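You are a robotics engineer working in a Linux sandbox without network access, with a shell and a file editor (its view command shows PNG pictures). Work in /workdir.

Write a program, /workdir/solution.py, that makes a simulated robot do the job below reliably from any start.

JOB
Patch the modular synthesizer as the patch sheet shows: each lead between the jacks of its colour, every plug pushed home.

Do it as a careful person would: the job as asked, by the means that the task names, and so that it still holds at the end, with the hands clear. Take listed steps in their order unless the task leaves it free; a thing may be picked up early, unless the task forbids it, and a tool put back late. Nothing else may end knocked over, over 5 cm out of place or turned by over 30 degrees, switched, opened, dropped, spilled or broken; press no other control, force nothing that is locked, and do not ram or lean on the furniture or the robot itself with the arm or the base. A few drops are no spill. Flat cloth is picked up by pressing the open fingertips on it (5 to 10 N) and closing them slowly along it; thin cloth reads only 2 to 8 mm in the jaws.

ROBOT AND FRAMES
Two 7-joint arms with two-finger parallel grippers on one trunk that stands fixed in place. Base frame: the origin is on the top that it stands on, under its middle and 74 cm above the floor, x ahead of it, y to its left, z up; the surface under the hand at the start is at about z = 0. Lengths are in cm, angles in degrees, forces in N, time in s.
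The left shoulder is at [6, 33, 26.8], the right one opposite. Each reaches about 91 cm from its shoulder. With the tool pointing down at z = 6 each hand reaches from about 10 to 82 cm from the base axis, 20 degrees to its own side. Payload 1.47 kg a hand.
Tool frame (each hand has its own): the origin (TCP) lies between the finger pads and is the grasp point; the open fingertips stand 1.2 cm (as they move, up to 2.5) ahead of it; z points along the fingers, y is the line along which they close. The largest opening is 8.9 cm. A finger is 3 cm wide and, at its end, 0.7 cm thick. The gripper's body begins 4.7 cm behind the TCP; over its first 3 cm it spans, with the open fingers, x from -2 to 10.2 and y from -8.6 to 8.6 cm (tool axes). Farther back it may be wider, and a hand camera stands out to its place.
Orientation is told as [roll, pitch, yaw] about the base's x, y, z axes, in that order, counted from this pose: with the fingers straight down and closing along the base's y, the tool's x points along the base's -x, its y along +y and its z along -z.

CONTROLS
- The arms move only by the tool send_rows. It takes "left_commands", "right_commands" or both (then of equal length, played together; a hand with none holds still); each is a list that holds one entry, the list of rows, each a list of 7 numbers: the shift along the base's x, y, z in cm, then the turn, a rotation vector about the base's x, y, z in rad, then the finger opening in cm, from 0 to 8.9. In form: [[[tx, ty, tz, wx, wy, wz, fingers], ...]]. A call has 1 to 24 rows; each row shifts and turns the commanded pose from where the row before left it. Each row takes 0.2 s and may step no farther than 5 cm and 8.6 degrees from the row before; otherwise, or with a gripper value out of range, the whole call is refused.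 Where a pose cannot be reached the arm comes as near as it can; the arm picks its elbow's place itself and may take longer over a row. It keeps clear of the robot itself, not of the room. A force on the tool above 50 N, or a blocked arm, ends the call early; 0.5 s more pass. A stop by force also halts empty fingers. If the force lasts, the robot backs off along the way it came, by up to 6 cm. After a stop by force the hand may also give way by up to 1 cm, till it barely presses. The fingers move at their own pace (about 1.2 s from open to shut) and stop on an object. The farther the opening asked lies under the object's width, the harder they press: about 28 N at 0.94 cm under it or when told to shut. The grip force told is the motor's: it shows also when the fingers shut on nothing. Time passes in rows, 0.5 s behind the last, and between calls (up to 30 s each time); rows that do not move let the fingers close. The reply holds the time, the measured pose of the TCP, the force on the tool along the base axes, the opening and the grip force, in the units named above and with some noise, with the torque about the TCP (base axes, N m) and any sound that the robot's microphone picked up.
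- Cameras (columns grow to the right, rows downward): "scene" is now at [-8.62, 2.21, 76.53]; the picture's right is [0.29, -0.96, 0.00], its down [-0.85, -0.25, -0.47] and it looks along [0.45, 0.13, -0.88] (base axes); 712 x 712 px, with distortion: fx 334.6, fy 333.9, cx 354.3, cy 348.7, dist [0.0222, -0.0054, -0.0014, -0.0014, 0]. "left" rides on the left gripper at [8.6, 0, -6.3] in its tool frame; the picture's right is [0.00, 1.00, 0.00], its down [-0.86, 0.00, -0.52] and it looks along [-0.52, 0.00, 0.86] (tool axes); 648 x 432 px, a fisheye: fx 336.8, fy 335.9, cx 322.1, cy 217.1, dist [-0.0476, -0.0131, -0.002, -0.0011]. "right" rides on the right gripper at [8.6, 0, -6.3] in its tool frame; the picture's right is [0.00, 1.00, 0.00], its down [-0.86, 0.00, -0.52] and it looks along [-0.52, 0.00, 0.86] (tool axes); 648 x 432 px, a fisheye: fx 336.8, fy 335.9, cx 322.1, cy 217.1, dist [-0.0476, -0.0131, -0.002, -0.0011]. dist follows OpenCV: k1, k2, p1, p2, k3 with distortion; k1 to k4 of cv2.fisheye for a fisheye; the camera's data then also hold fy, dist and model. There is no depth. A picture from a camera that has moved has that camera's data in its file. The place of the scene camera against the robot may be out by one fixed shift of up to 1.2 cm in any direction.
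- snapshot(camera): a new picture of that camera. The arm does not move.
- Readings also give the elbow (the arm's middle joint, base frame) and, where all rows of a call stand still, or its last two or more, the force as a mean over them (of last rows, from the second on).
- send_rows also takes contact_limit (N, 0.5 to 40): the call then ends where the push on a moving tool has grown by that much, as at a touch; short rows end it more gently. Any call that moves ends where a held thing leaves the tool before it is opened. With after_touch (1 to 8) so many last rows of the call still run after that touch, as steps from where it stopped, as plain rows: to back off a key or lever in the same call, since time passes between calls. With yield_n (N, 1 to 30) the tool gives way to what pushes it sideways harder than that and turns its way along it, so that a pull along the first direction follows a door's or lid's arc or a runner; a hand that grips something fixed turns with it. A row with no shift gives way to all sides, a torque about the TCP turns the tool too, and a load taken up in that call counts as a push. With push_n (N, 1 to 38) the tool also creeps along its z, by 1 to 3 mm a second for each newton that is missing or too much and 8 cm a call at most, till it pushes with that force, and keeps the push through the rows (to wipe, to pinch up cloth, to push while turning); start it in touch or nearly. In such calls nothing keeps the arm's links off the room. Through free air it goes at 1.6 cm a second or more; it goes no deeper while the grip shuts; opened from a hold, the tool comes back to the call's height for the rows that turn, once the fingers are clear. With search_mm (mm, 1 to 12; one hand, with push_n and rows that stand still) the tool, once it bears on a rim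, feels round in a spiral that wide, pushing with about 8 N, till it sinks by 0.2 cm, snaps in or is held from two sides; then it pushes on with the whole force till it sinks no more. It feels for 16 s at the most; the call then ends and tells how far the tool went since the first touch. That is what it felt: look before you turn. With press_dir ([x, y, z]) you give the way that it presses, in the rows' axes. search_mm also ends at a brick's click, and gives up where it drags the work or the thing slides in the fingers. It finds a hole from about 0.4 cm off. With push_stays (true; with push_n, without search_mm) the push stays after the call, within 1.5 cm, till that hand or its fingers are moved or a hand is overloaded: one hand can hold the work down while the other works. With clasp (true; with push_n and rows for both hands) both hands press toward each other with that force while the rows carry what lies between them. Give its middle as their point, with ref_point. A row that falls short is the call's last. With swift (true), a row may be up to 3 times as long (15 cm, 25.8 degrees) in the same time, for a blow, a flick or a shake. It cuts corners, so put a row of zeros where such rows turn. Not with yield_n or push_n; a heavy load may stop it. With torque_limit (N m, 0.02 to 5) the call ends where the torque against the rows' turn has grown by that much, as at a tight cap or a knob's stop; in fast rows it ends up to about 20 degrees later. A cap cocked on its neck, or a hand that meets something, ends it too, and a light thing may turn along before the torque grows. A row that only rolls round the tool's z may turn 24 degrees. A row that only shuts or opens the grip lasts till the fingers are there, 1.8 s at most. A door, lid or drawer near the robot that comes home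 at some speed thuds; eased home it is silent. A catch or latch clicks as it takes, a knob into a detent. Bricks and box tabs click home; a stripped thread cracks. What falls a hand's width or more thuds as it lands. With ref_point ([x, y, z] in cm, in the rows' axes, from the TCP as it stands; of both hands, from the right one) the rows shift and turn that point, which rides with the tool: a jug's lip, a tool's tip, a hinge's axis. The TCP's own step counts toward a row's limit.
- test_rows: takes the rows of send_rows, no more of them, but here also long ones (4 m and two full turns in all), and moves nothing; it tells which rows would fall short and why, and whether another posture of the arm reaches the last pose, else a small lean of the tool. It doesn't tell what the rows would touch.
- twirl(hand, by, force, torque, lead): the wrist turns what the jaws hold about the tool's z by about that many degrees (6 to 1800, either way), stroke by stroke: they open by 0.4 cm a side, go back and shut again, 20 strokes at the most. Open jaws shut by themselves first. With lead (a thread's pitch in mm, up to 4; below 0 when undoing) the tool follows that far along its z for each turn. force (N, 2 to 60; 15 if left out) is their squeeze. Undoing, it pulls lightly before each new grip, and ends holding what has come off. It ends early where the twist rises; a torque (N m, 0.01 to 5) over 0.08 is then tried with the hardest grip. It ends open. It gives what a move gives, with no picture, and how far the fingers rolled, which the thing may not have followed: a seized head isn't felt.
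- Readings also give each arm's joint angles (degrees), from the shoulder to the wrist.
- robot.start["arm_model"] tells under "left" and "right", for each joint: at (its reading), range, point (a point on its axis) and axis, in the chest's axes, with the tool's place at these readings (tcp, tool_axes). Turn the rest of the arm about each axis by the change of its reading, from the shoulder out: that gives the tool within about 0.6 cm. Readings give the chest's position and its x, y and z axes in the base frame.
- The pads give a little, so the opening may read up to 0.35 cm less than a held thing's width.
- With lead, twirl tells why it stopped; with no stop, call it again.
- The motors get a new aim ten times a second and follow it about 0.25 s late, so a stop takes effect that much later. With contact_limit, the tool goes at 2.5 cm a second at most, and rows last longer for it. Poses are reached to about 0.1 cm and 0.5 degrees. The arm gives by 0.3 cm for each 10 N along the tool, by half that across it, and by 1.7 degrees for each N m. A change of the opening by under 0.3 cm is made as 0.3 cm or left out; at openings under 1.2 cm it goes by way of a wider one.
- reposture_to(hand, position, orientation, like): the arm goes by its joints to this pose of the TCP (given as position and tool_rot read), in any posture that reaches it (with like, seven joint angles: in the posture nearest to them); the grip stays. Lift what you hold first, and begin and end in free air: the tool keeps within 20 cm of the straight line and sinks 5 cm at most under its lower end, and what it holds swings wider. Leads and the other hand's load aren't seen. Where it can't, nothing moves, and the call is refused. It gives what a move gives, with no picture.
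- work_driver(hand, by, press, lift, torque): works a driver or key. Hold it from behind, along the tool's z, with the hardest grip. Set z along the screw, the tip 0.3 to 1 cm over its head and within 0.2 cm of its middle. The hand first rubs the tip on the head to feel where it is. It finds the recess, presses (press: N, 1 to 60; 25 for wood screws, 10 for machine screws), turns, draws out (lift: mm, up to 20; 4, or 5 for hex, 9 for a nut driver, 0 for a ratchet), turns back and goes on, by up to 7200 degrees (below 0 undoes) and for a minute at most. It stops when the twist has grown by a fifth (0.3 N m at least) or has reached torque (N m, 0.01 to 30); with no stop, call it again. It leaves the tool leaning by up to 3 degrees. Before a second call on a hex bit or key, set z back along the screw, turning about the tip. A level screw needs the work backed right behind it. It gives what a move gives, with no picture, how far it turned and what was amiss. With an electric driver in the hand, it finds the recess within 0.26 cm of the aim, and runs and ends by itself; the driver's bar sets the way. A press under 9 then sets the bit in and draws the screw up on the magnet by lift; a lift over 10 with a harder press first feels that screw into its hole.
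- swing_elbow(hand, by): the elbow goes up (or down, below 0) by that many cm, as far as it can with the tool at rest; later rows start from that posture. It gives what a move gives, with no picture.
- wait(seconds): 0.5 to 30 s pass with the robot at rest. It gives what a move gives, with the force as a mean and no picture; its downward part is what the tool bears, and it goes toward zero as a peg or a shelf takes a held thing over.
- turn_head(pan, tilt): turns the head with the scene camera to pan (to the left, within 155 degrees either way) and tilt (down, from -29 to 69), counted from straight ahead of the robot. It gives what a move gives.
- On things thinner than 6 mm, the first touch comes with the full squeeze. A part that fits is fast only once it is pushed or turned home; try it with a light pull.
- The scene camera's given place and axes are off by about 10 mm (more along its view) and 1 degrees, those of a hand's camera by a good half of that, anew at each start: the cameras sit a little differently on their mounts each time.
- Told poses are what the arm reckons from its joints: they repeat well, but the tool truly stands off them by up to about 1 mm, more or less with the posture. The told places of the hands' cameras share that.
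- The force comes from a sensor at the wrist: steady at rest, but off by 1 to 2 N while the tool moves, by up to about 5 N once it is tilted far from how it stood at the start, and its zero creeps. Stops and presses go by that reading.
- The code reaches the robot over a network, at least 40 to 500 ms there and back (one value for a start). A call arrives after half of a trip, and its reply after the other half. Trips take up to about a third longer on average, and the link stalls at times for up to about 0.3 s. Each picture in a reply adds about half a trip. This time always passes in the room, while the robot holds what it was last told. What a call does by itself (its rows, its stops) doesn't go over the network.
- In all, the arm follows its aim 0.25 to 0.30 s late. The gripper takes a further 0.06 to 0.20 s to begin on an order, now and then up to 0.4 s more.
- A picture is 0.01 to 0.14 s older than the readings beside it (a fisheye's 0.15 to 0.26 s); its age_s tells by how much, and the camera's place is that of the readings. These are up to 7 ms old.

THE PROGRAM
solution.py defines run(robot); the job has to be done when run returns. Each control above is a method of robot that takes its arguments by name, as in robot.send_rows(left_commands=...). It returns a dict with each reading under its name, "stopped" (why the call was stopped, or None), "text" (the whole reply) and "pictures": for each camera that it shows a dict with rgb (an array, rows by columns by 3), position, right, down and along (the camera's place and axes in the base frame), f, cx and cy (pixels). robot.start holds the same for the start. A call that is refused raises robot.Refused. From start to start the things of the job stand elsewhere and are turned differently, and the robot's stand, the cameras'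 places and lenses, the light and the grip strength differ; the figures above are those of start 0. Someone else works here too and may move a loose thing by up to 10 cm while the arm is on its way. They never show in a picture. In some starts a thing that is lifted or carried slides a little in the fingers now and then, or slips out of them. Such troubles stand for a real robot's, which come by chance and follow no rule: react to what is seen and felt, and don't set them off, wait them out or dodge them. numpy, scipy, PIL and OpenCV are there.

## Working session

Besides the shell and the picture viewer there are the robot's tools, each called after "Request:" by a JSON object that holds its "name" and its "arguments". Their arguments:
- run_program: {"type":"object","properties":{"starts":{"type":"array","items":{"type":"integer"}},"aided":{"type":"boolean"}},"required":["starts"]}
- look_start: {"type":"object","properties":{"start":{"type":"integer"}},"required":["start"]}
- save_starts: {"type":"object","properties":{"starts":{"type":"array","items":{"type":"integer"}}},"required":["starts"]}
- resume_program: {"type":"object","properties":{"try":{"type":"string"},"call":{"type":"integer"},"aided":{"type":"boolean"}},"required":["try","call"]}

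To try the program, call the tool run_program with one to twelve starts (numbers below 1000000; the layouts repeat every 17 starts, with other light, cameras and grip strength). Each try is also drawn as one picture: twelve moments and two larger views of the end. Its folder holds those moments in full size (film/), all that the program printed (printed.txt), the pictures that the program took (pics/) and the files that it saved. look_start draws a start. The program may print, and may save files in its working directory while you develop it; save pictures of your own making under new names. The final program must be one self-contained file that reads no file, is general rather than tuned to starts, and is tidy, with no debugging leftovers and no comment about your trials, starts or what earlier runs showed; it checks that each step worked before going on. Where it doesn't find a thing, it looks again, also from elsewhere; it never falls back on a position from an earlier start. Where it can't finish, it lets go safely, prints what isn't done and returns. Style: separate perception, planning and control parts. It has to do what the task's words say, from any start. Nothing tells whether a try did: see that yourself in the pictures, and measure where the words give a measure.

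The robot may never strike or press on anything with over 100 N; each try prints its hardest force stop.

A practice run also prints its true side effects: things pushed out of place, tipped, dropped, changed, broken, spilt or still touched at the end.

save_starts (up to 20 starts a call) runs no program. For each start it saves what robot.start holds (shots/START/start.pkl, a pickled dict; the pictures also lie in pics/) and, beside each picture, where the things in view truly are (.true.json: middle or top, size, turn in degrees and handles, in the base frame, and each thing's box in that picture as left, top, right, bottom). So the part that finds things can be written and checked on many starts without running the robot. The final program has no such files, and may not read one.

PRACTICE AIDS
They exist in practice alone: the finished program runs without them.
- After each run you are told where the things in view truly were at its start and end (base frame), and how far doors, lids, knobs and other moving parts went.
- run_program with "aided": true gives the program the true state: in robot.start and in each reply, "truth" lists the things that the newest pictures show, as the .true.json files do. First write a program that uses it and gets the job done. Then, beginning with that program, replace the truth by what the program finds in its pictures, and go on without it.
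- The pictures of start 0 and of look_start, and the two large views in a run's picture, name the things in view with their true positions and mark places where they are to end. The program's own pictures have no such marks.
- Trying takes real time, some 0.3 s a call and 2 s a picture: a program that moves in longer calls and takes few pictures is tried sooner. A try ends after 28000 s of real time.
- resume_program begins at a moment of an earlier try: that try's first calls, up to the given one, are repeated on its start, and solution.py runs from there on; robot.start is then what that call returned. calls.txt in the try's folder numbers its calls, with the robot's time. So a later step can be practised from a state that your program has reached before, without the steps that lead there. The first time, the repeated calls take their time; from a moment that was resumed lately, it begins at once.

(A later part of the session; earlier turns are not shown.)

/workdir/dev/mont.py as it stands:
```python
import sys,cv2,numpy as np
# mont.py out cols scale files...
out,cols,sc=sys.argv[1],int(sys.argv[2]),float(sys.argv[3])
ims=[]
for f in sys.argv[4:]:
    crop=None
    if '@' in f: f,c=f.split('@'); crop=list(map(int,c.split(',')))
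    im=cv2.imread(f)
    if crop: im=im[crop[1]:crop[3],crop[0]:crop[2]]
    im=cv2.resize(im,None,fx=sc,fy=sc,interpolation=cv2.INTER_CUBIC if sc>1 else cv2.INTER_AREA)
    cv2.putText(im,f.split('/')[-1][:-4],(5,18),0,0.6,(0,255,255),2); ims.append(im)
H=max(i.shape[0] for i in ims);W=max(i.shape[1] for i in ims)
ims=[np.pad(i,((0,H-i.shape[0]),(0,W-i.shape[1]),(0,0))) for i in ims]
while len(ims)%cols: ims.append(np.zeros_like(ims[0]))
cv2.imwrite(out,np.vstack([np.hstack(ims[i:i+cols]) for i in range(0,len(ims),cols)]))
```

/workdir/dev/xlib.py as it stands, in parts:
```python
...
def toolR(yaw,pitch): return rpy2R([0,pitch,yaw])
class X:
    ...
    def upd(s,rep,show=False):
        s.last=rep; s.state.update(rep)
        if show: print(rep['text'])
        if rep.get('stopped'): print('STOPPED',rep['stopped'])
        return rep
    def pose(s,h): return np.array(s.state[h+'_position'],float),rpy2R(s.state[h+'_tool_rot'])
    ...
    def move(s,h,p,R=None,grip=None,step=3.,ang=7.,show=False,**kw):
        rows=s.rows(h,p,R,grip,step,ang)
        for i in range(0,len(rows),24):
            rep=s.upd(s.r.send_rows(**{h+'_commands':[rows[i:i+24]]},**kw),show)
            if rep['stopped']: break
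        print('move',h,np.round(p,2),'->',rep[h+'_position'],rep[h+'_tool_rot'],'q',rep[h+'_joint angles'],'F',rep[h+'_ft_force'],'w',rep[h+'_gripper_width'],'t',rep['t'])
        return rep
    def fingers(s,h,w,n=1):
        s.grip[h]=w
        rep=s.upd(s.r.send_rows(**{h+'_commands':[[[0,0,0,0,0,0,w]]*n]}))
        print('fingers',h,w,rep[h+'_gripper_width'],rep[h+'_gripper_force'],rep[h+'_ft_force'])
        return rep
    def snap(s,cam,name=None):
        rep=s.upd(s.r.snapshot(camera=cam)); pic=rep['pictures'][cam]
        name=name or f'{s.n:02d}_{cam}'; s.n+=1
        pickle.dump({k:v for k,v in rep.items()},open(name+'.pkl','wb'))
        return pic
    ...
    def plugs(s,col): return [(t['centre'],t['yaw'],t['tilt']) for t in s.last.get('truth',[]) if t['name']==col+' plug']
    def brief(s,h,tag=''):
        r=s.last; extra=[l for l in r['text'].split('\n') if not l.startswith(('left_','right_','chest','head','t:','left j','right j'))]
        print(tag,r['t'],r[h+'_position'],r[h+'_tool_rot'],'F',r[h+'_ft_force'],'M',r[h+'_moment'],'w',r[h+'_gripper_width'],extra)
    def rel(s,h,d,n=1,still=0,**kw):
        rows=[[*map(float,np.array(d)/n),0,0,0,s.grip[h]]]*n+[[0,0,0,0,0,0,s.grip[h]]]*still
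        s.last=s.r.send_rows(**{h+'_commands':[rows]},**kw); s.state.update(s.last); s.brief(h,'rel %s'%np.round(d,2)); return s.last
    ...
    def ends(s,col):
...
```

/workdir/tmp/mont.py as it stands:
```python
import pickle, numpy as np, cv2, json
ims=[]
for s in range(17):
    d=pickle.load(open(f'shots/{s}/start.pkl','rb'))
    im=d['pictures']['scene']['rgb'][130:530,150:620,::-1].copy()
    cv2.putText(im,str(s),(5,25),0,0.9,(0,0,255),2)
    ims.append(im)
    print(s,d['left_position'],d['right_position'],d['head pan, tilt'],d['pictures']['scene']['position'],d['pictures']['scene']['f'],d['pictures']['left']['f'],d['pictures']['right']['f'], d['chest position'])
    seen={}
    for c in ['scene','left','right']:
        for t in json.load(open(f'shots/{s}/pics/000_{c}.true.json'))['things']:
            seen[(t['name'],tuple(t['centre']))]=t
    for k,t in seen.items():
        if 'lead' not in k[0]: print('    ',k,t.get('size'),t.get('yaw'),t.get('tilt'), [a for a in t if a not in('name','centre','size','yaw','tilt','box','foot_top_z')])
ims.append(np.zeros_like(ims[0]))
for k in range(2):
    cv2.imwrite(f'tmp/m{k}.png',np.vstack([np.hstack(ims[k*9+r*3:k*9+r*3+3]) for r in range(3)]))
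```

View /workdir/tmp/a.png

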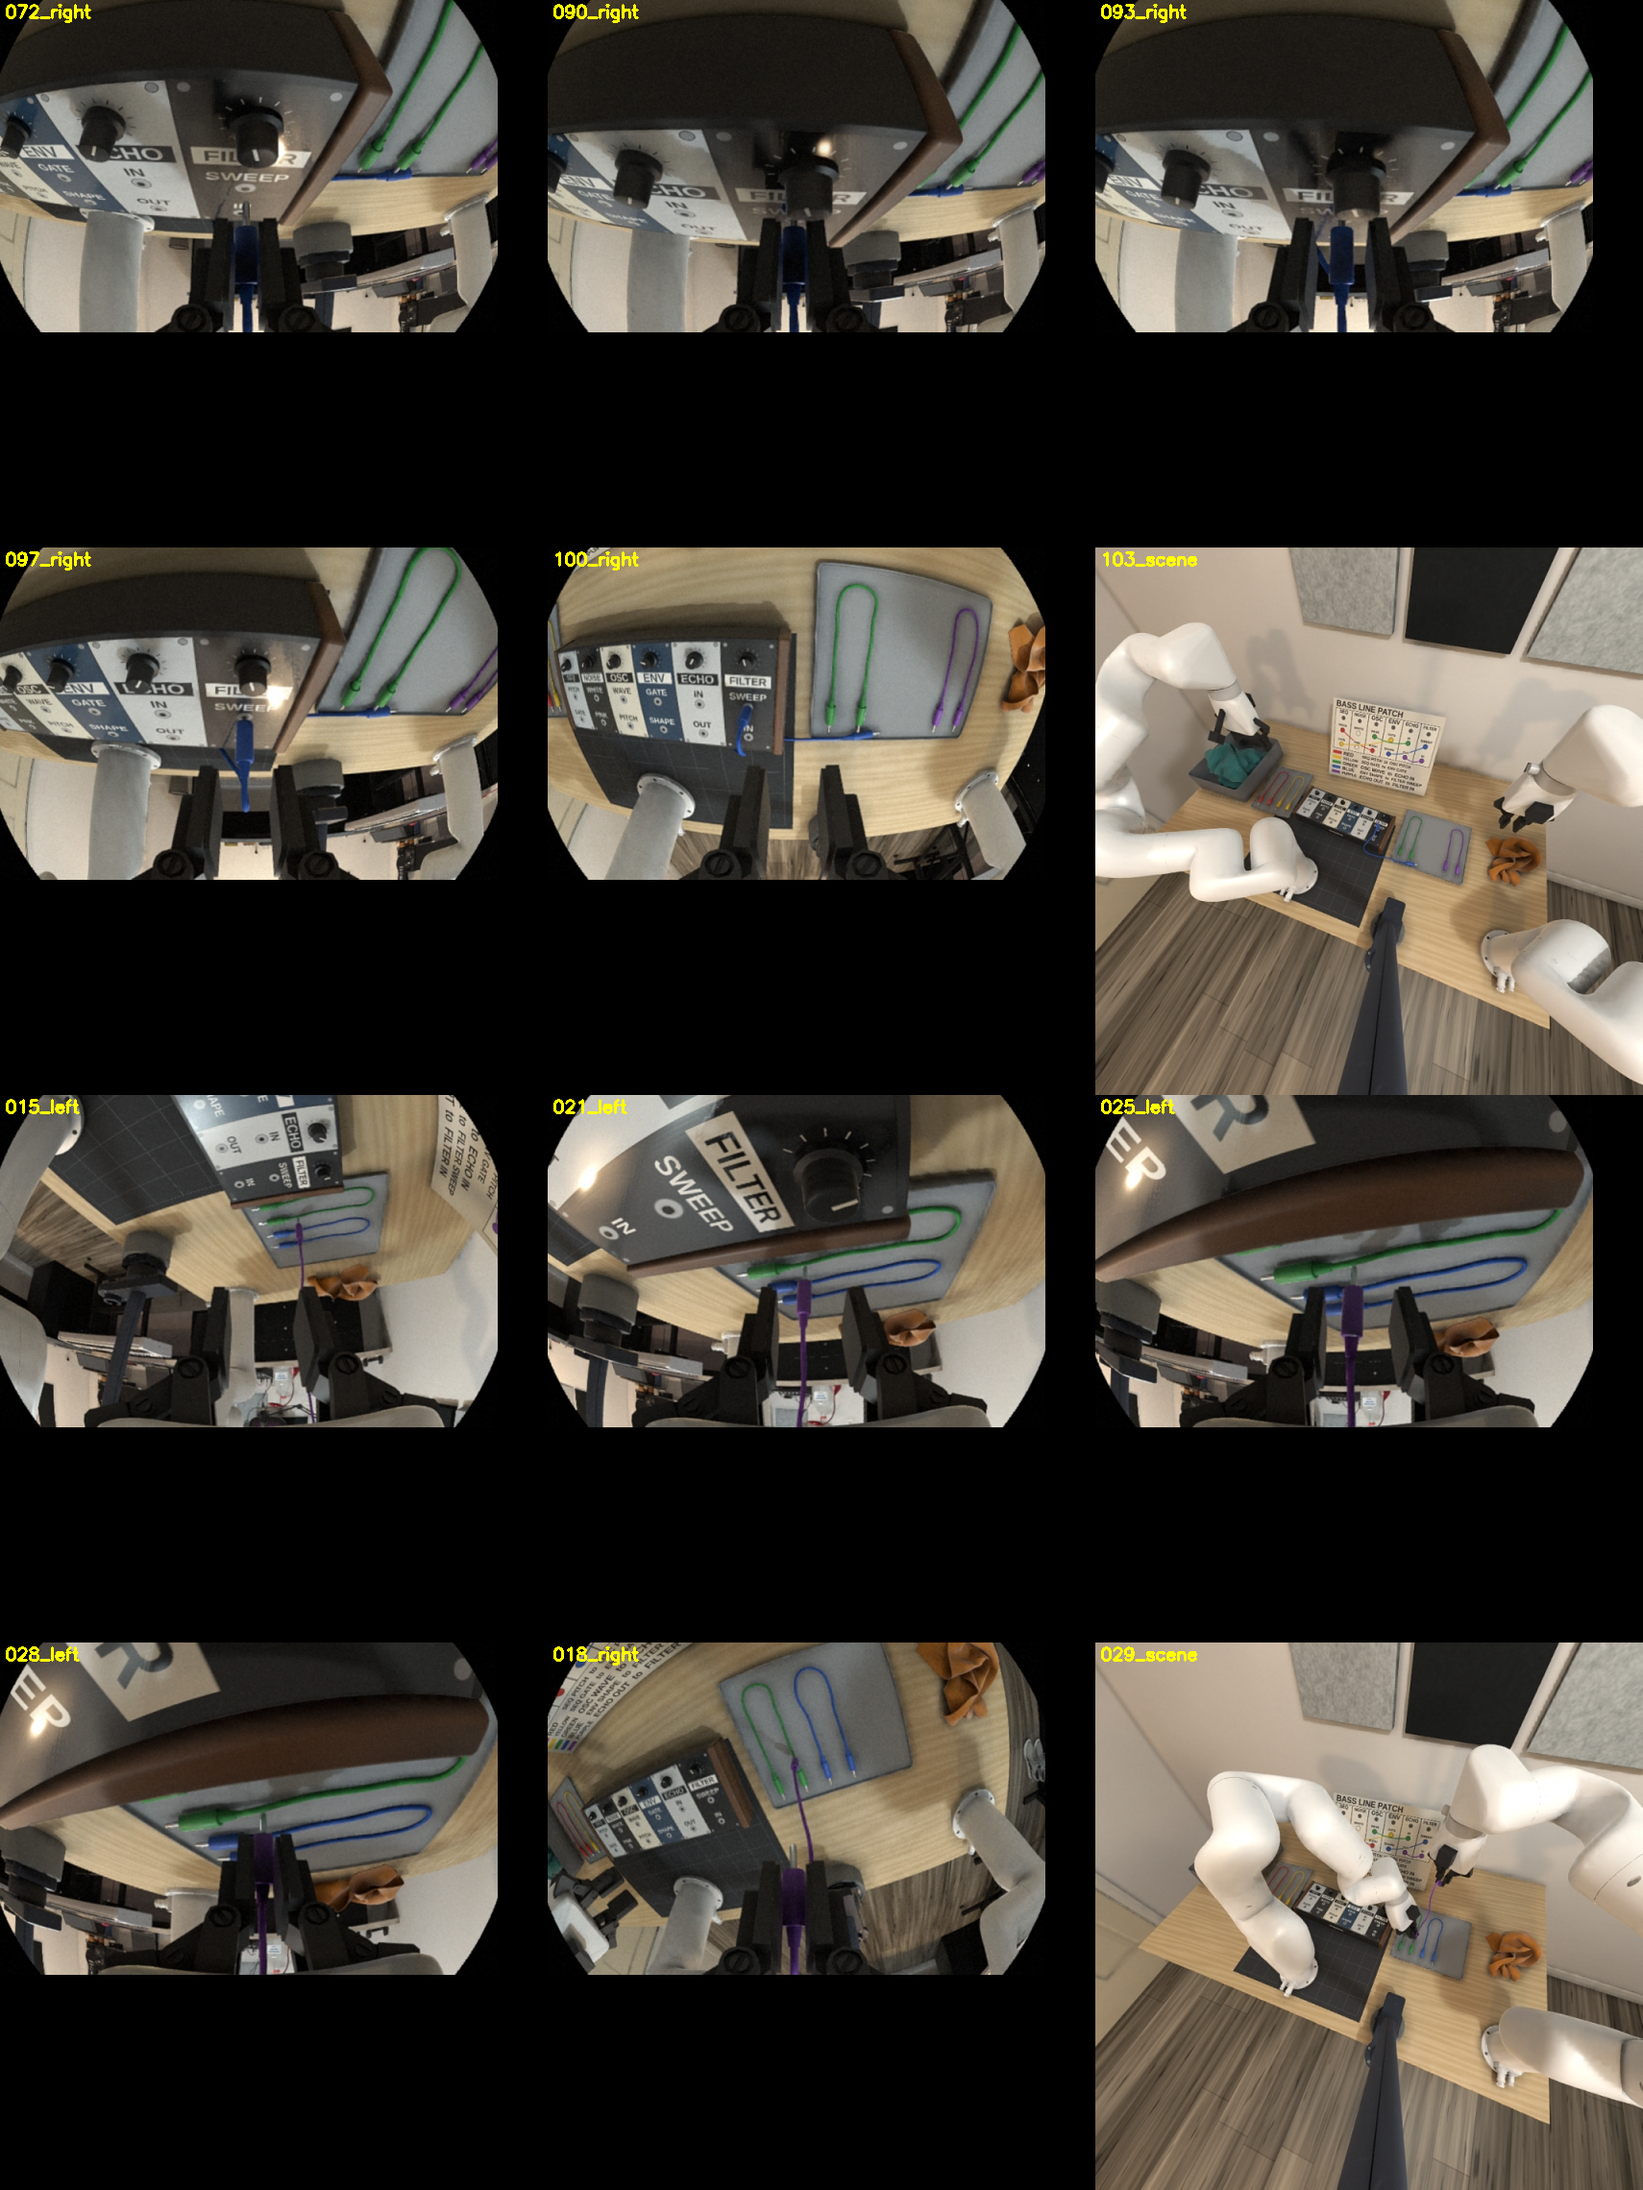

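```bash
cd /workdir; tail -32 runs/006_start3/calls.txt | cut -c1-150; cat > dev/e6.py <<'EOF'
def run(robot):
    x=X(robot); h='right'; x.grip[h]=0
    x.upd(robot.wait(seconds=0.5))
    x.rel(h,[0.35+0.25,0.15-0.15,-4.3],3,still=2)
    def still(**kw):
        x.last=robot.send_rows(right_commands=[[[0,0,0,0,0,0,0]]*kw.pop('n',3)],**kw); x.state.update(x.last); x.brief(h,str(kw))
    x.rel(h,[0,0,-1.2],6,contact_limit=3)
    still(push_n=22,search_mm=5,press_dir=[0,0,-1])
    x.still(h); print(x.plugs('blue')); x.brief(h,'after')
    for i in range(4):
        r=x.rel(h,[0,0,-0.25],1,still=2)
        if r['right_ft_force'][2]>30: break
    x.still(h); print(x.plugs('blue'))
    for i in range(10):
        r=x.rel(h,[0,0,0.4],1,still=2)
    x.still(h); print(x.plugs('blue'))
    p,R=x.pose(h)
    x.move(h,[31.22,13.12,9.7],R)
    for i in range(14):
        r=x.rel(h,[0,0,-0.3],1,still=2)
        if r['right_ft_force'][2]>30: break
    x.still(h); print(x.plugs('blue'))
EOF
cat dev/xlib.py dev/e6.py > solution.py
```

```text
53 73.2 s wait
54 73.4 s snapshot
55 73.7 s snapshot
56 75.1 s wait
57 76.6 s send_rows
58 77.8 s wait
59 78.0 s snapshot
60 79.5 s send_rows
61 80.8 s send_rows
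62 82.2 s send_rows
63 83.5 s send_rows
64 84.9 s send_rows
65 86.2 s send_rows
66 87.6 s send_rows
67 89.0 s send_rows
68 90.3 s send_rows
69 91.7 s send_rows
70 93.0 s send_rows
71 94.4 s send_rows
72 95.6 s wait
73 95.8 s snapshot
74 97.5 s send_rows
75 98.7 s wait
76 98.9 s snapshot
77 100.4 s send_rows
78 101.6 s wait
79 101.8 s snapshot
80 103.7 s send_rows
81 104.9 s wait
82 105.1 s snapshot
83 108.2 s send_rows
84 108.4 s snapshot
```

Request:
{"name": "resume_program", "arguments": {"try": "runs/005_start3", "call": 55, "aided": true}}

```text
start 3: the program crashed; ended at 97 s after 6 calls; force stops 0; side effects: synth is still touched; synth blue lead b is still touched; picture: runs/009_start3/film.png
truly, at the start (base frame, cm): red patch lead middle [37.7, 60.9, 0.8]; red plug middle [27.8, 62.5, 1.1], turned -87.0 degrees; red plug middle [28.0, 58.5, 1.1], turned -87.0 degrees; yellow patch lead middle [38.0, 52.9, 0.8]; yellow plug middle [28.2, 54.5, 1.1], turned -87.0 degrees; yellow plug middle [28.4, 50.5, 1.1], turned -87.0 degrees; green patch lead middle [35.4, 1.5, 0.8]; green plug middle [25.7, 3.5, 1.1], turned -90.0 degrees; green plug middle [25.6, -0.5, 1.1], turned -90.0 degrees; blue patch lead middle [35.4, -6.5, 0.8]; blue plug middle [25.6, -4.5, 1.1], turned -90.0 degrees; blue plug middle [25.6, -8.5, 1.1], turned -90.0 degrees; purple patch lead middle [35.4, -14.5, 0.8]; purple plug middle [25.6, -12.5, 1.1], turned -90.0 degrees; purple plug middle [25.6, -16.5, 1.1], turned -90.0 degrees; modular synthesizer middle [30.8, 26.9, 3.3], turned -93.0 degrees
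truly, at the end (base frame, cm): red patch lead middle [37.7, 60.9, 0.8]; red plug middle [27.8, 62.5, 1.1], turned -87.0 degrees; red plug middle [28.0, 58.5, 1.1], turned -87.0 degrees; yellow patch lead middle [38.0, 52.9, 0.8]; yellow plug middle [28.2, 54.5, 1.1], turned -87.0 degrees; yellow plug middle [28.4, 50.5, 1.1], turned -87.0 degrees; green patch lead middle [35.4, 1.5, 0.8]; green plug middle [25.7, 3.5, 1.1], turned -90.0 degrees; green plug middle [25.7, -0.5, 1.1], turned -90.0 degrees; blue patch lead middle [23.5, 11.0, 4.0]; blue plug middle [22.7, -1.5, 1.1], turned 8.0 degrees; blue plug middle [29.1, 13.1, 6.7], turned 104.0 degrees; purple patch lead middle [35.4, -14.5, 0.8]; purple plug middle [25.6, -12.5, 1.1], turned -90.0 degrees; purple plug middle [25.6, -16.5, 1.1], turned -90.0 degrees; modular synthesizer middle [30.8, 26.9, 3.3], turned -93.0 degrees
rel [ 0.6  0.  -4.3] 76.9 [31.53, 12.96, 9.61] [-0.4, -30.0, -178.8] F [-0.4, 0.2, 0.2] M [0.03, 0.03, 0.05] w 1.13 []
rel [ 0.   0.  -1.2] 78.1 [31.54, 12.95, 9.61] [-0.3, -30.0, -178.9] F [-0.1, 0.0, 0.1] M [0.01, 0.02, 0.05] w 1.13 ["stopped in row 3 (right hand): the force on the tool changed by as much as was asked; the commanded pose now lies on the row's line, as far along as the tool got"]
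{'push_n': 22, 'search_mm': 5, 'press_dir': [0, 0, -1]} 95.0 [31.25, 13.31, 8.14] [-0.2, -32.6, -175.1] F [0.1, 0.1, 1.4] M [-0.03, -0.1, 0.08] w 1.09 ['the right tool went since the first touch: [-0.32, 0.35, -1.44]', 'stopped in row 3 (right hand): it sank and bears again, or is held from two sides; the commanded pose is now the measured one']
[([22.7, -1.5, 1.1], 8.0, 90), ([29.1, 13.1, 6.7], 104.0, 1)]
Traceback (most recent call last):
  File "solution.py", line 83, in run
    x.still(h); print(x.plugs('blue')); x.brief(h,'after')
                                        ~~~~~~~^^^^^^^^^^^
  File "solution.py", line 48, in brief
    print(tag,r['t'],r[h+'_position'],r[h+'_tool_rot'],'F',r[h+'_ft_force'],'M',r[h+'_moment'],'w',r[h+'_gripper_width'],extra)
              ~^^^^^
KeyError: 't'
```

```bash
cd /workdir; tail -8 runs/009_start3/calls.txt; cat > dev/e6.py <<'EOF'
def run(robot):
    x=X(robot); h='right'; x.grip[h]=0
    x.upd(robot.wait(seconds=0.5)); x.brief(h,'begin')
    def plug(): x.snap('scene'); print('   ',x.ends('blue'))
    for i in range(8):
        r=x.rel(h,[0,0,-0.3],1,still=2)
        if r['right_ft_force'][2]>32: break
    x.still(h); print(x.ends('blue'))
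    for i in range(10):
        r=x.rel(h,[0,0,0.4],1,still=2)
    x.still(h); print(x.ends('blue'))
EOF
cat dev/xlib.py dev/e6.py > solution.py
```

```text
54 73.4 s snapshot
55 73.7 s snapshot
56 75.1 s wait
57 76.9 s send_rows
58 78.1 s send_rows
59 95.0 s send_rows
60 96.2 s wait
61 96.4 s snapshot
```

Request:
{"name": "resume_program", "arguments": {"try": "runs/009_start3", "call": 59, "aided": true}}

```text
start 3: the program ran to its end; ended at 121 s after 21 calls; force stops 0; side effects: synth blue lead b is still touched; picture: runs/010_start3/film.png
truly, at the start (base frame, cm): red patch lead middle [37.7, 60.9, 0.8]; red plug middle [27.8, 62.5, 1.1], turned -87.0 degrees; red plug middle [28.0, 58.5, 1.1], turned -87.0 degrees; yellow patch lead middle [38.0, 52.9, 0.8]; yellow plug middle [28.2, 54.5, 1.1], turned -87.0 degrees; yellow plug middle [28.4, 50.5, 1.1], turned -87.0 degrees; green patch lead middle [35.4, 1.5, 0.8]; green plug middle [25.7, 3.5, 1.1], turned -90.0 degrees; green plug middle [25.6, -0.5, 1.1], turned -90.0 degrees; blue patch lead middle [35.4, -6.5, 0.8]; blue plug middle [25.6, -4.5, 1.1], turned -90.0 degrees; blue plug middle [25.6, -8.5, 1.1], turned -90.0 degrees; purple patch lead middle [35.4, -14.5, 0.8]; purple plug middle [25.6, -12.5, 1.1], turned -90.0 degrees; purple plug middle [25.6, -16.5, 1.1], turned -90.0 degrees; modular synthesizer middle [30.8, 26.9, 3.3], turned -93.0 degrees
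truly, at the end (base frame, cm): red patch lead middle [37.7, 60.9, 0.8]; red plug middle [27.8, 62.5, 1.1], turned -87.0 degrees; red plug middle [28.0, 58.5, 1.1], turned -87.0 degrees; yellow patch lead middle [38.0, 52.9, 0.8]; yellow plug middle [28.2, 54.5, 1.1], turned -87.0 degrees; yellow plug middle [28.4, 50.5, 1.1], turned -87.0 degrees; green patch lead middle [35.4, 1.5, 0.8]; green plug middle [25.7, 3.5, 1.1], turned -90.0 degrees; green plug middle [25.6, -0.5, 1.1], turned -90.0 degrees; blue patch lead middle [23.8, 10.9, 5.1]; blue plug middle [22.7, -1.5, 1.1], turned 9.0 degrees; blue plug middle [29.1, 13.1, 8.8], turned 104.0 degrees; purple patch lead middle [35.4, -14.5, 0.8]; purple plug middle [25.6, -12.5, 1.1], turned -90.0 degrees; purple plug middle [25.6, -16.5, 1.1], turned -90.0 degrees; modular synthesizer middle [30.8, 26.9, 3.3], turned -93.0 degrees
begin 96.2 [31.24, 13.32, 8.13] [-0.2, -32.6, -175.1] F [-0.6, 0.2, 0.3] M [-0.03, -0.11, 0.09] w 1.09 []
rel [ 0.   0.  -0.3] 97.5 [31.24, 13.33, 8.13] [-0.1, -32.7, -175.1] F [-2.1, -2.4, 6.4] M [-0.12, -0.03, 0.08] w 1.09 []
rel [ 0.   0.  -0.3] 98.9 [31.25, 13.33, 8.13] [-0.1, -32.8, -175.1] F [-3.8, -5.5, 12.7] M [-0.19, 0.02, 0.07] w 1.09 []
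rel [ 0.   0.  -0.3] 100.3 [31.25, 13.33, 8.13] [-0.1, -32.8, -175.1] F [-5.4, -8.3, 19.1] M [-0.27, 0.07, 0.06] w 1.09 []
rel [ 0.   0.  -0.3] 101.6 [31.26, 13.34, 8.12] [0.0, -32.9, -175.1] F [-6.9, -11.2, 25.5] M [-0.34, 0.13, 0.06] w 1.09 []
rel [ 0.   0.  -0.3] 103.0 [31.26, 13.34, 8.12] [0.0, -33.0, -175.1] F [-8.5, -14.1, 31.9] M [-0.42, 0.19, 0.07] w 1.09 []
rel [ 0.   0.  -0.3] 104.3 [31.27, 13.34, 8.12] [0.0, -33.0, -175.1] F [-10.0, -16.8, 38.0] M [-0.49, 0.24, 0.07] w 1.13 []
[(array([22.7, -1.5,  1.1]), array([ 0.17, -0.99,  0.  ]), 8.0, 90), (array([29.1, 13.1,  6.7]), array([ 0.  , -0.04, -1.  ]), 104.0, 1)]
rel [0.  0.  0.4] 107.3 [31.26, 13.35, 8.12] [0.0, -33.0, -175.0] F [-8.1, -13.2, 29.8] M [-0.4, 0.16, 0.11] w 1.09 []
rel [0.  0.  0.4] 108.6 [31.26, 13.34, 8.13] [0.0, -32.9, -175.0] F [-5.8, -9.4, 21.3] M [-0.31, 0.11, 0.14] w 1.09 []
rel [0.  0.  0.4] 110.0 [31.26, 13.34, 8.13] [-0.1, -32.8, -175.0] F [-3.7, -5.7, 12.9] M [-0.2, 0.03, 0.15] w 1.09 []
rel [0.  0.  0.4] 111.4 [31.25, 13.34, 8.13] [-0.1, -32.7, -175.0] F [-1.5, -2.0, 4.4] M [-0.08, -0.04, 0.17] w 1.09 []
rel [0.  0.  0.4] 112.7 [31.24, 13.32, 8.14] [-0.2, -32.5, -175.2] F [0.5, 1.3, -5.9] M [0.05, -0.18, 0.05] w 1.09 []
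rel [0.  0.  0.4] 114.1 [31.24, 13.32, 8.74] [-0.1, -32.6, -175.1] F [0.5, -1.0, -1.5] M [-0.05, 0.05, 0.09] w 1.09 []
rel [0.  0.  0.4] 115.5 [31.26, 13.32, 9.16] [-0.2, -32.7, -175.1] F [-0.3, 0.2, -0.8] M [-0.01, 0.01, 0.07] w 1.09 []
rel [0.  0.  0.4] 116.8 [31.26, 13.29, 9.54] [-0.2, -32.7, -175.1] F [0.2, 0.3, -0.4] M [-0.01, 0.04, 0.07] w 1.09 []
rel [0.  0.  0.4] 118.2 [31.25, 13.32, 9.93] [-0.2, -32.7, -175.1] F [-0.1, -0.1, -0.5] M [0.03, 0.01, 0.04] w 1.09 []
rel [0.  0.  0.4] 119.5 [31.22, 13.3, 10.34] [-0.2, -32.7, -175.1] F [-0.1, 0.1, -0.5] M [0.01, 0.0, 0.06] w 1.09 []
[(array([22.7, -1.5,  1.1]), array([ 0.17, -0.99,  0.  ]), 9.0, 90), (array([29.1, 13.1,  8.8]), array([ 0.,  0., -1.]), 104.0, 1)]
```

```bash
cd /workdir; ls runs/010_start3/pics runs/009_start3/pics | grep png; python3 dev/mont.py tmp/a.png 3 3 runs/006_start3/pics/097_right.png@230,210,410,400 runs/006_start3/pics/093_right.png@230,240,410,430 runs/006_start3/pics/090_right.png@230,240,410,430 $(ls runs/010_start3/pics/*_right.png | sed 's/$/@230,240,410,430/') runs/006_start3/pics/072_right.png@230,240,410,430
```

```text
069_scene.png
076_right.png
085_right.png
099_right.png
```

View /workdir/tmp/a.png

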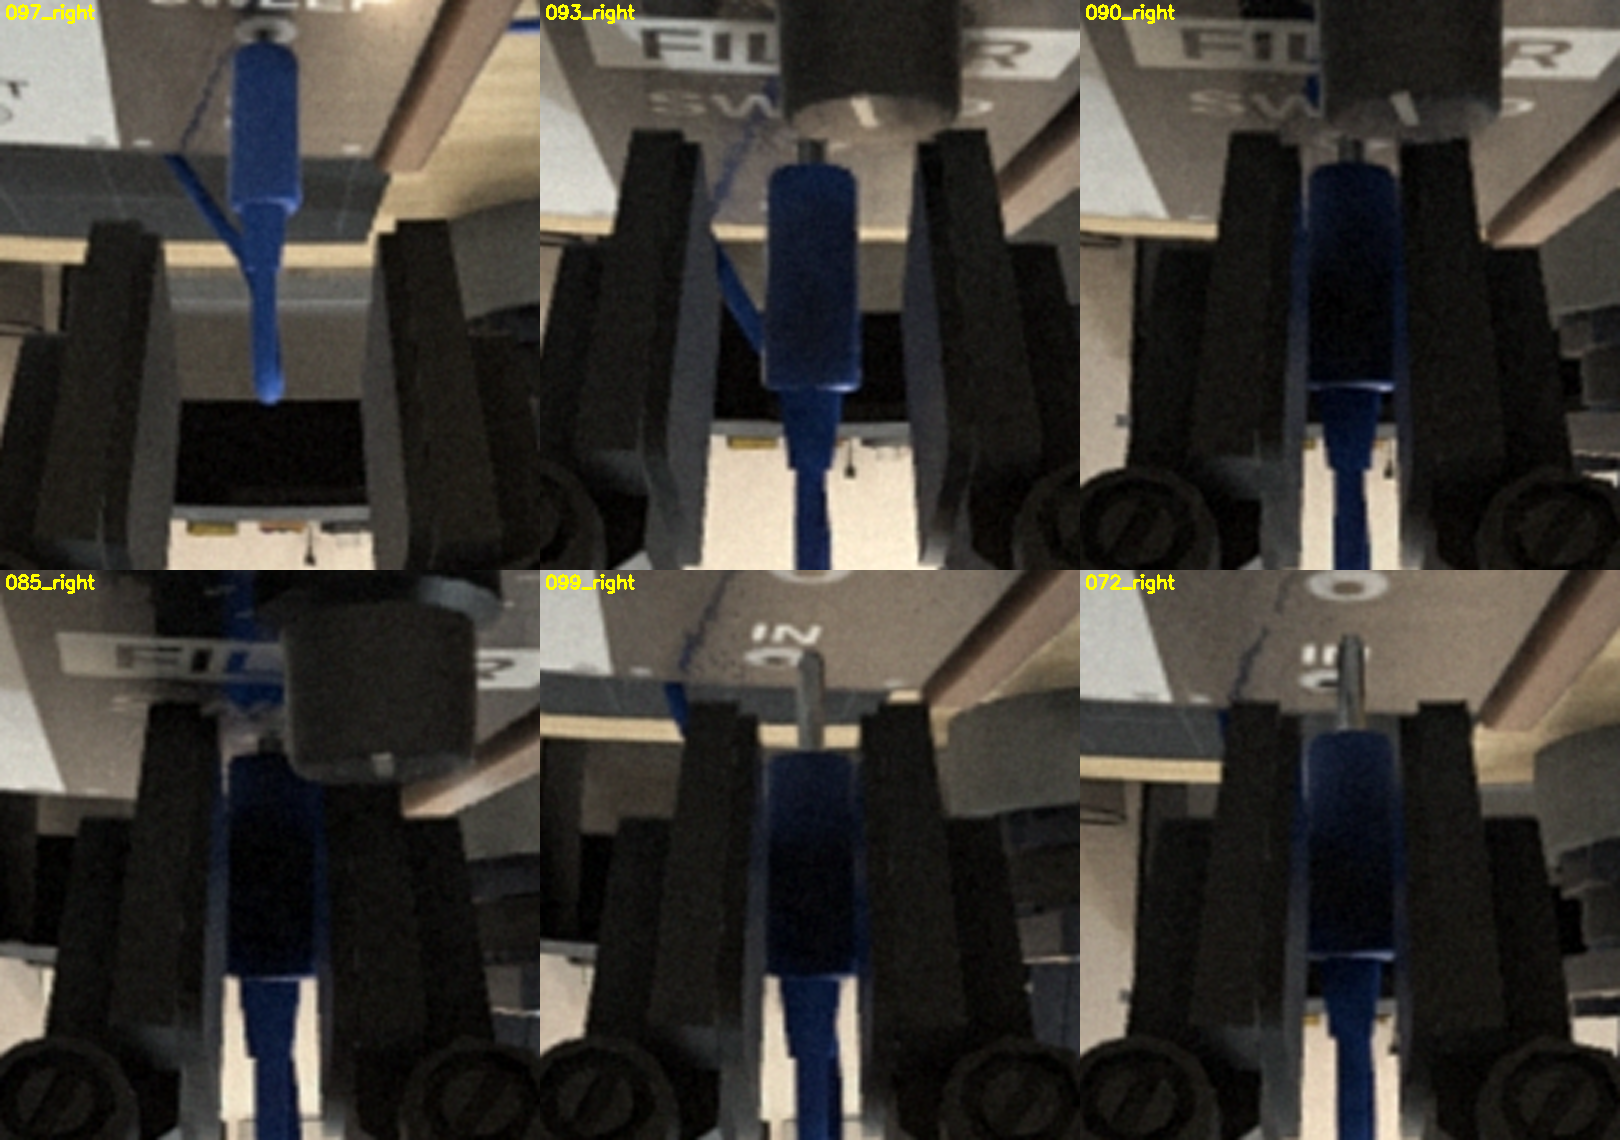

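```bash
cd /workdir; cat > dev/e7.py <<'EOF'
def run(robot):
    x=X(robot); h='right'; x.grip[h]=2.2
    x.upd(robot.wait(seconds=0.5)); x.brief(h,'begin')
    def plug(): x.snap('scene'); print('   ',x.ends('blue')[-1], [t['corners'][1] for t in x.last['truth'] if t['name']=='blue patch lead'])
    x.rel(h,[0,0,1.4],2,still=1)
    x.fingers(h,0)
    for i in range(9):
        r=x.rel(h,[0,0,-0.25],1,still=2)
        if r['right_ft_force'][2]>25 or r['right_position'][2]<8.4: break
    x.still(h); print(x.ends('blue')[-1]); print(r['text'])
    x.rel(h,[0,0,r['right_ft_force'][2]*0.045],1,still=2)
    x.fingers(h,2.2); x.still(h); print(x.ends('blue')[-1])
    x.move(h,[29.5,13.1,13],toolR(-179,0))
    x.move(h,[29.5,13.1,11.4],toolR(-179,0))
    x.fingers(h,0.72); x.still(h)
    for i in range(10):
        r=x.rel(h,[0,0,-0.25],1,still=2)
        if r['right_ft_force'][2]>32: break
    x.still(h); print(x.ends('blue')[-1]); print(r['text'])
    x.rel(h,[0,0,1.5],1,still=2)
    x.fingers(h,2.2)
    x.move(h,[36,13.1,13],toolR(-179,-30)); x.still(h)
    x.move(h,[33,13.1,9.5],toolR(-179,-30)); x.still(h); print(x.ends('blue')[-1])
EOF
cat dev/xlib.py dev/e7.py > solution.py
```

```text
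(no output)
```

Request:
{"name": "resume_program", "arguments": {"try": "runs/006_start3", "call": 74, "aided": true}}

```text
start 3: the program ran to its end; ended at 146 s after 41 calls; force stops 0; side effects: none; picture: runs/011_start3/film.png
truly, at the start (base frame, cm): red patch lead middle [37.7, 60.9, 0.8]; red plug middle [27.8, 62.5, 1.1], turned -87.0 degrees; red plug middle [28.0, 58.5, 1.1], turned -87.0 degrees; yellow patch lead middle [38.0, 52.9, 0.8]; yellow plug middle [28.2, 54.5, 1.1], turned -87.0 degrees; yellow plug middle [28.4, 50.5, 1.1], turned -87.0 degrees; green patch lead middle [35.4, 1.5, 0.8]; green plug middle [25.7, 3.5, 1.1], turned -90.0 degrees; green plug middle [25.6, -0.5, 1.1], turned -90.0 degrees; blue patch lead middle [35.4, -6.5, 0.8]; blue plug middle [25.6, -4.5, 1.1], turned -90.0 degrees; blue plug middle [25.6, -8.5, 1.1], turned -90.0 degrees; purple patch lead middle [35.4, -14.5, 0.8]; purple plug middle [25.6, -12.5, 1.1], turned -90.0 degrees; purple plug middle [25.6, -16.5, 1.1], turned -90.0 degrees; modular synthesizer middle [30.8, 26.9, 3.3], turned -93.0 degrees
truly, at the end (base frame, cm): red patch lead middle [37.7, 60.9, 0.8]; red plug middle [27.8, 62.5, 1.1], turned -87.0 degrees; red plug middle [28.0, 58.5, 1.1], turned -87.0 degrees; yellow patch lead middle [38.0, 52.9, 0.8]; yellow plug middle [28.2, 54.5, 1.1], turned -87.0 degrees; yellow plug middle [28.4, 50.5, 1.1], turned -87.0 degrees; green patch lead middle [35.4, 1.5, 0.8]; green plug middle [25.7, 3.5, 1.1], turned -90.0 degrees; green plug middle [25.7, -0.5, 1.1], turned -90.0 degrees; blue patch lead middle [23.3, 11.1, 3.9]; blue plug middle [22.7, -1.5, 1.1], turned 9.0 degrees; blue plug middle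 [29.1, 13.1, 6.4], turned 95.0 degrees; purple patch lead middle [35.4, -14.5, 0.8]; purple plug middle [25.6, -12.5, 1.1], turned -90.0 degrees; purple plug middle [25.6, -16.5, 1.1], turned -90.0 degrees; modular synthesizer middle [30.8, 26.9, 3.3], turned -93.0 degrees
1, -178.9] F [0.4, 0.0, -0.3] M [0.01, 0.06, 0.0] w 0.74 []
rel [ 0.    0.   -0.25] 126.3 [29.52, 13.13, 10.61] [0.0, 0.1, -178.9] F [0.2, -0.1, -0.4] M [0.02, 0.03, 0.0] w 0.74 []
rel [ 0.    0.   -0.25] 127.7 [29.52, 13.13, 10.41] [0.0, 0.1, -178.9] F [0.2, 0.2, -0.3] M [-0.02, 0.02, -0.01] w 0.74 []
rel [ 0.    0.   -0.25] 129.1 [29.56, 13.18, 10.37] [-0.1, 0.1, -178.9] F [-0.3, -1.0, 4.1] M [-0.07, 0.06, 0.0] w 0.74 []
rel [ 0.    0.   -0.25] 130.4 [29.57, 13.18, 10.35] [-0.2, 0.1, -178.9] F [-0.5, -1.4, 7.6] M [-0.11, 0.09, 0.0] w 0.82 []
rel [ 0.    0.   -0.25] 131.8 [29.58, 13.19, 10.34] [-0.2, 0.1, -178.9] F [-1.4, -2.9, 11.2] M [-0.16, 0.11, 0.0] w 0.82 []
rel [ 0.    0.   -0.25] 133.1 [29.58, 13.22, 10.34] [-0.2, 0.1, -178.9] F [-2.4, -4.8, 14.9] M [-0.22, 0.14, 0.0] w 0.86 []
rel [ 0.    0.   -0.25] 134.5 [29.6, 13.27, 10.34] [-0.1, 0.0, -178.9] F [-3.6, -7.4, 20.6] M [-0.32, 0.21, 0.0] w 0.9 []
rel [ 0.    0.   -0.25] 135.8 [29.63, 13.32, 10.34] [-0.1, 0.0, -178.9] F [-4.3, -8.9, 24.3] M [-0.39, 0.25, 0.0] w 0.9 []
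(array([29.2, 13.2,  6.4]), array([ 0.,  0., -1.]), 94.0, 2)
t: 135.8
left_position: [31.99, 54.96, 30.01]
left_tool_rot: [0.1, 0.2, -0.1]
left_ft_force: [-0.2, 0.1, 0.2]
left_mean force: [-0.26, 0.07, 0.23]
left_moment: [-0.02, -0.03, 0.0]
left_gripper_width: 8.89
left_gripper_force: 0.0
left_joint angles: [52.2, -70.9, -50.4, 125.3, -49.8, 107.8, -169.2]
left_elbow: [-7.11, 56.49, 39.61]
right_position: [29.63, 13.32, 10.34]
right_tool_rot: [-0.1, 0.0, -178.9]
right_ft_force: [-4.3, -8.9, 24.3]
right_mean force: [-4.46, -9.14, 24.28]
right_moment: [-0.39, 0.25, 0.0]
right_gripper_width: 0.9
right_gripper_force: 3.3
right_joint angles: [70.5, 18.5, -8.0, 115.2, 3.6, 46.5, 59.4]
right_elbow: [11.4, -19.78, 52.9]
right joints allow a turn about the tool's z of: [150.0, -270.0]
chest position: [-0.02, 0.01, 26.79]
chest axes: [[1.0, 0.0, 0.0002], [0.0, 1.0, 0.0001], [-0.0002, -0.0001, 1.0]]
head pan, tilt: [20.3, 57.7]
rel [0.  0.  1.5] 138.7 [29.51, 13.14, 10.37] [0.0, 0.1, -178.9] F [0.9, -0.1, 0.3] M [-0.02, 0.02, -0.01] w 0.82 []
fingers right 2.2 2.15 0.1 [0.1, 0.2, -0.4]
move right [36.  13.1 13. ] -> [36.02, 13.01, 13.0] [0.3, -30.1, -179.1] q [50.4, 37.6, -3.5, 80.9, 23.3, 84.3, 39.1] F [0.0, 0.0, -0.6] w 2.15 t 142.0
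move right [33.  13.1  9.5] -> [33.02, 13.1, 9.55] [-0.5, -30.0, -178.6] q [53.7, 35.9, -4.4, 89.7, 25.5, 76.8, 37.5] F [0.4, 0.2, -0.4] w 2.15 t 144.7
(array([29.1, 13.1,  6.4]), array([ 0.,  0., -1.]), 95.0, 1)
```

```bash
cd /workdir; head -22 runs/011_start3/printed.txt | cut -c1-200; grep -v '^left\|^right\|^chest\|^head' runs/011_start3/printed.txt | sed -n 8,26p | cut -c1-200; ls runs/011_start3/pics | grep png;  python3 dev/mont.py tmp/a.png 3 2 $(ls runs/011_start3/pics/*_right.png | sed 's/$/@200,170,440,430/')
```

```text
begin 98.7 [31.32, 13.19, 8.59] [-0.3, -30.6, -178.6] F [0.2, 0.2, -0.2] M [-0.01, 0.04, 0.07] w 2.18 []
rel [0.  0.  1.4] 100.1 [31.32, 13.1, 9.35] [0.0, -29.9, -178.8] F [-0.4, 0.0, -0.2] M [0.02, -0.05, 0.05] w 2.18 []
fingers right 0 1.13 26.7 [-0.5, -0.3, -0.3]
rel [ 0.    0.   -0.25] 102.8 [31.32, 13.11, 9.34] [0.1, -30.1, -178.8] F [-1.2, -1.7, 3.8] M [-0.06, 0.05, 0.08] w 1.13 []
rel [ 0.    0.   -0.25] 104.2 [31.37, 13.18, 9.3] [0.0, -30.2, -178.7] F [-0.8, -2.4, 8.4] M [-0.09, 0.19, 0.1] w 1.13 []
rel [ 0.    0.   -0.25] 105.5 [31.35, 13.27, 9.27] [-0.1, -30.3, -178.5] F [-2.1, -3.2, 11.8] M [-0.12, 0.28, 0.13] w 1.13 []
rel [ 0.    0.   -0.25] 106.9 [31.36, 13.29, 9.25] [-0.2, -30.4, -178.4] F [-2.7, -4.3, 15.3] M [-0.14, 0.35, 0.15] w 1.13 []
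rel [ 0.    0.   -0.25] 108.2 [31.4, 13.33, 9.22] [-0.4, -30.5, -178.3] F [-2.5, -5.5, 20.3] M [-0.15, 0.45, 0.17] w 1.13 []
rel [ 0.    0.   -0.25] 109.6 [31.43, 13.33, 9.17] [-0.5, -30.5, -178.2] F [-3.1, -5.6, 22.9] M [-0.14, 0.49, 0.17] w 1.13 []
rel [ 0.    0.   -0.25] 111.0 [31.43, 13.24, 8.39] [-0.2, -30.4, -178.5] F [-1.0, -3.6, 14.0] M [-0.08, 0.39, 0.13] w 1.13 ['heard: snap']
(array([29.2, 13.1,  6.4]), array([ 0.  , -0.04, -1.  ]), 94.0, 1)
t: 111.0
left_position: [31.99, 54.97, 30.0]
left_tool_rot: [0.1, 0.2, -0.1]
left_ft_force: [-0.2, 0.1, 0.2]
left_mean force: [-0.23, 0.12, 0.1]
left_moment: [-0.01, -0.03, 0.0]
left_gripper_width: 8.89
left_gripper_force: 0.1
left_joint angles: [52.2, -70.9, -50.4, 125.3, -49.8, 107.8, -169.2]
left_elbow: [-7.11, 56.49, 39.61]
right_position: [31.43, 13.24, 8.39]
rel [ 0.    0.   -0.25] 108.2 [31.4, 13.33, 9.22] [-0.4, -30.5, -178.3] F [-2.5, -5.5, 20.3] M [-0.15, 0.45, 0.17] w 1.13 []
rel [ 0.    0.   -0.25] 109.6 [31.43, 13.33, 9.17] [-0.5, -30.5, -178.2] F [-3.1, -5.6, 22.9] M [-0.14, 0.49, 0.17] w 1.13 []
rel [ 0.    0.   -0.25] 111.0 [31.43, 13.24, 8.39] [-0.2, -30.4, -178.5] F [-1.0, -3.6, 14.0] M [-0.08, 0.39, 0.13] w 1.13 ['heard: snap']
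(array([29.2, 13.1,  6.4]), array([ 0.  , -0.04, -1.  ]), 94.0, 1)
t: 111.0
heard: snap
rel [0.   0.   0.63] 113.9 [31.38, 13.21, 8.41] [-0.3, -29.8, -178.7] F [1.2, 1.6, 2.4] M [0.06, 0.03, 0.03] w 1.13 []
fingers right 2.2 2.15 0.1 [0.1, 0.3, -0.4]
(array([29.1, 13.1,  6.4]), array([ 0.,  0., -1.]), 94.0, 0)
move right [29.5 13.1 13. ] -> [29.5, 13.0, 13.01] [-0.1, 0.2, -179.0] q [71.1, 15.4, -8.7, 114.6, 2.9, 50.0, 60.0] F [0.3, -0.1, -0.5] w 2.15 t 118.4
move right [29.5 13.1 11.4] -> [29.52, 13.16, 11.37] [0.0, 0.1, -178.9] q [70.9, 17.2, -8.3, 115.1, 3.2, 47.9, 59.7] F [0.2, 0.5, -0.1] w 2.15 t 119.3
fingers right 0.72 0.74 0.0 [0.0, 0.4, -0.3]
rel [ 0.    0.   -0.25] 123.6 [29.51, 13.13, 11.15] [0.0, 0.1, -178.9] F [0.0, -0.1, -0.3] M [0.03, -0.01, 0.0] w 0.74 []
rel [ 0.    0.   -0.25] 125.0 [29.53, 13.11, 10.94] [0.0, 0.1, -178.9] F [0.4, 0.0, -0.3] M [0.01, 0.06, 0.0] w 0.74 []
rel [ 0.    0.   -0.25] 126.3 [29.52, 13.13, 10.61] [0.0, 0.1, -178.9] F [0.2, -0.1, -0.4] M [0.02, 0.03, 0.0] w 0.74 []
rel [ 0.    0.   -0.25] 127.7 [29.52, 13.13, 10.41] [0.0, 0.1, -178.9] F [0.2, 0.2, -0.3] M [-0.02, 0.02, -0.01] w 0.74 []
rel [ 0.    0.   -0.25] 129.1 [29.56, 13.18, 10.37] [-0.1, 0.1, -178.9] F [-0.3, -1.0, 4.1] M [-0.07, 0.06, 0.0] w 0.74 []
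rel [ 0.    0.   -0.25] 130.4 [29.57, 13.18, 10.35] [-0.2, 0.1, -178.9] F [-0.5, -1.4, 7.6] M [-0.11, 0.09, 0.0] w 0.82 []
rel [ 0.    0.   -0.25] 131.8 [29.58, 13.19, 10.34] [-0.2, 0.1, -178.9] F [-1.4, -2.9, 11.2] M [-0.16, 0.11, 0.0] w 0.82 []
107_right.png
112_right.png
118_right.png
132_right.png
138_right.png
141_right.png
```

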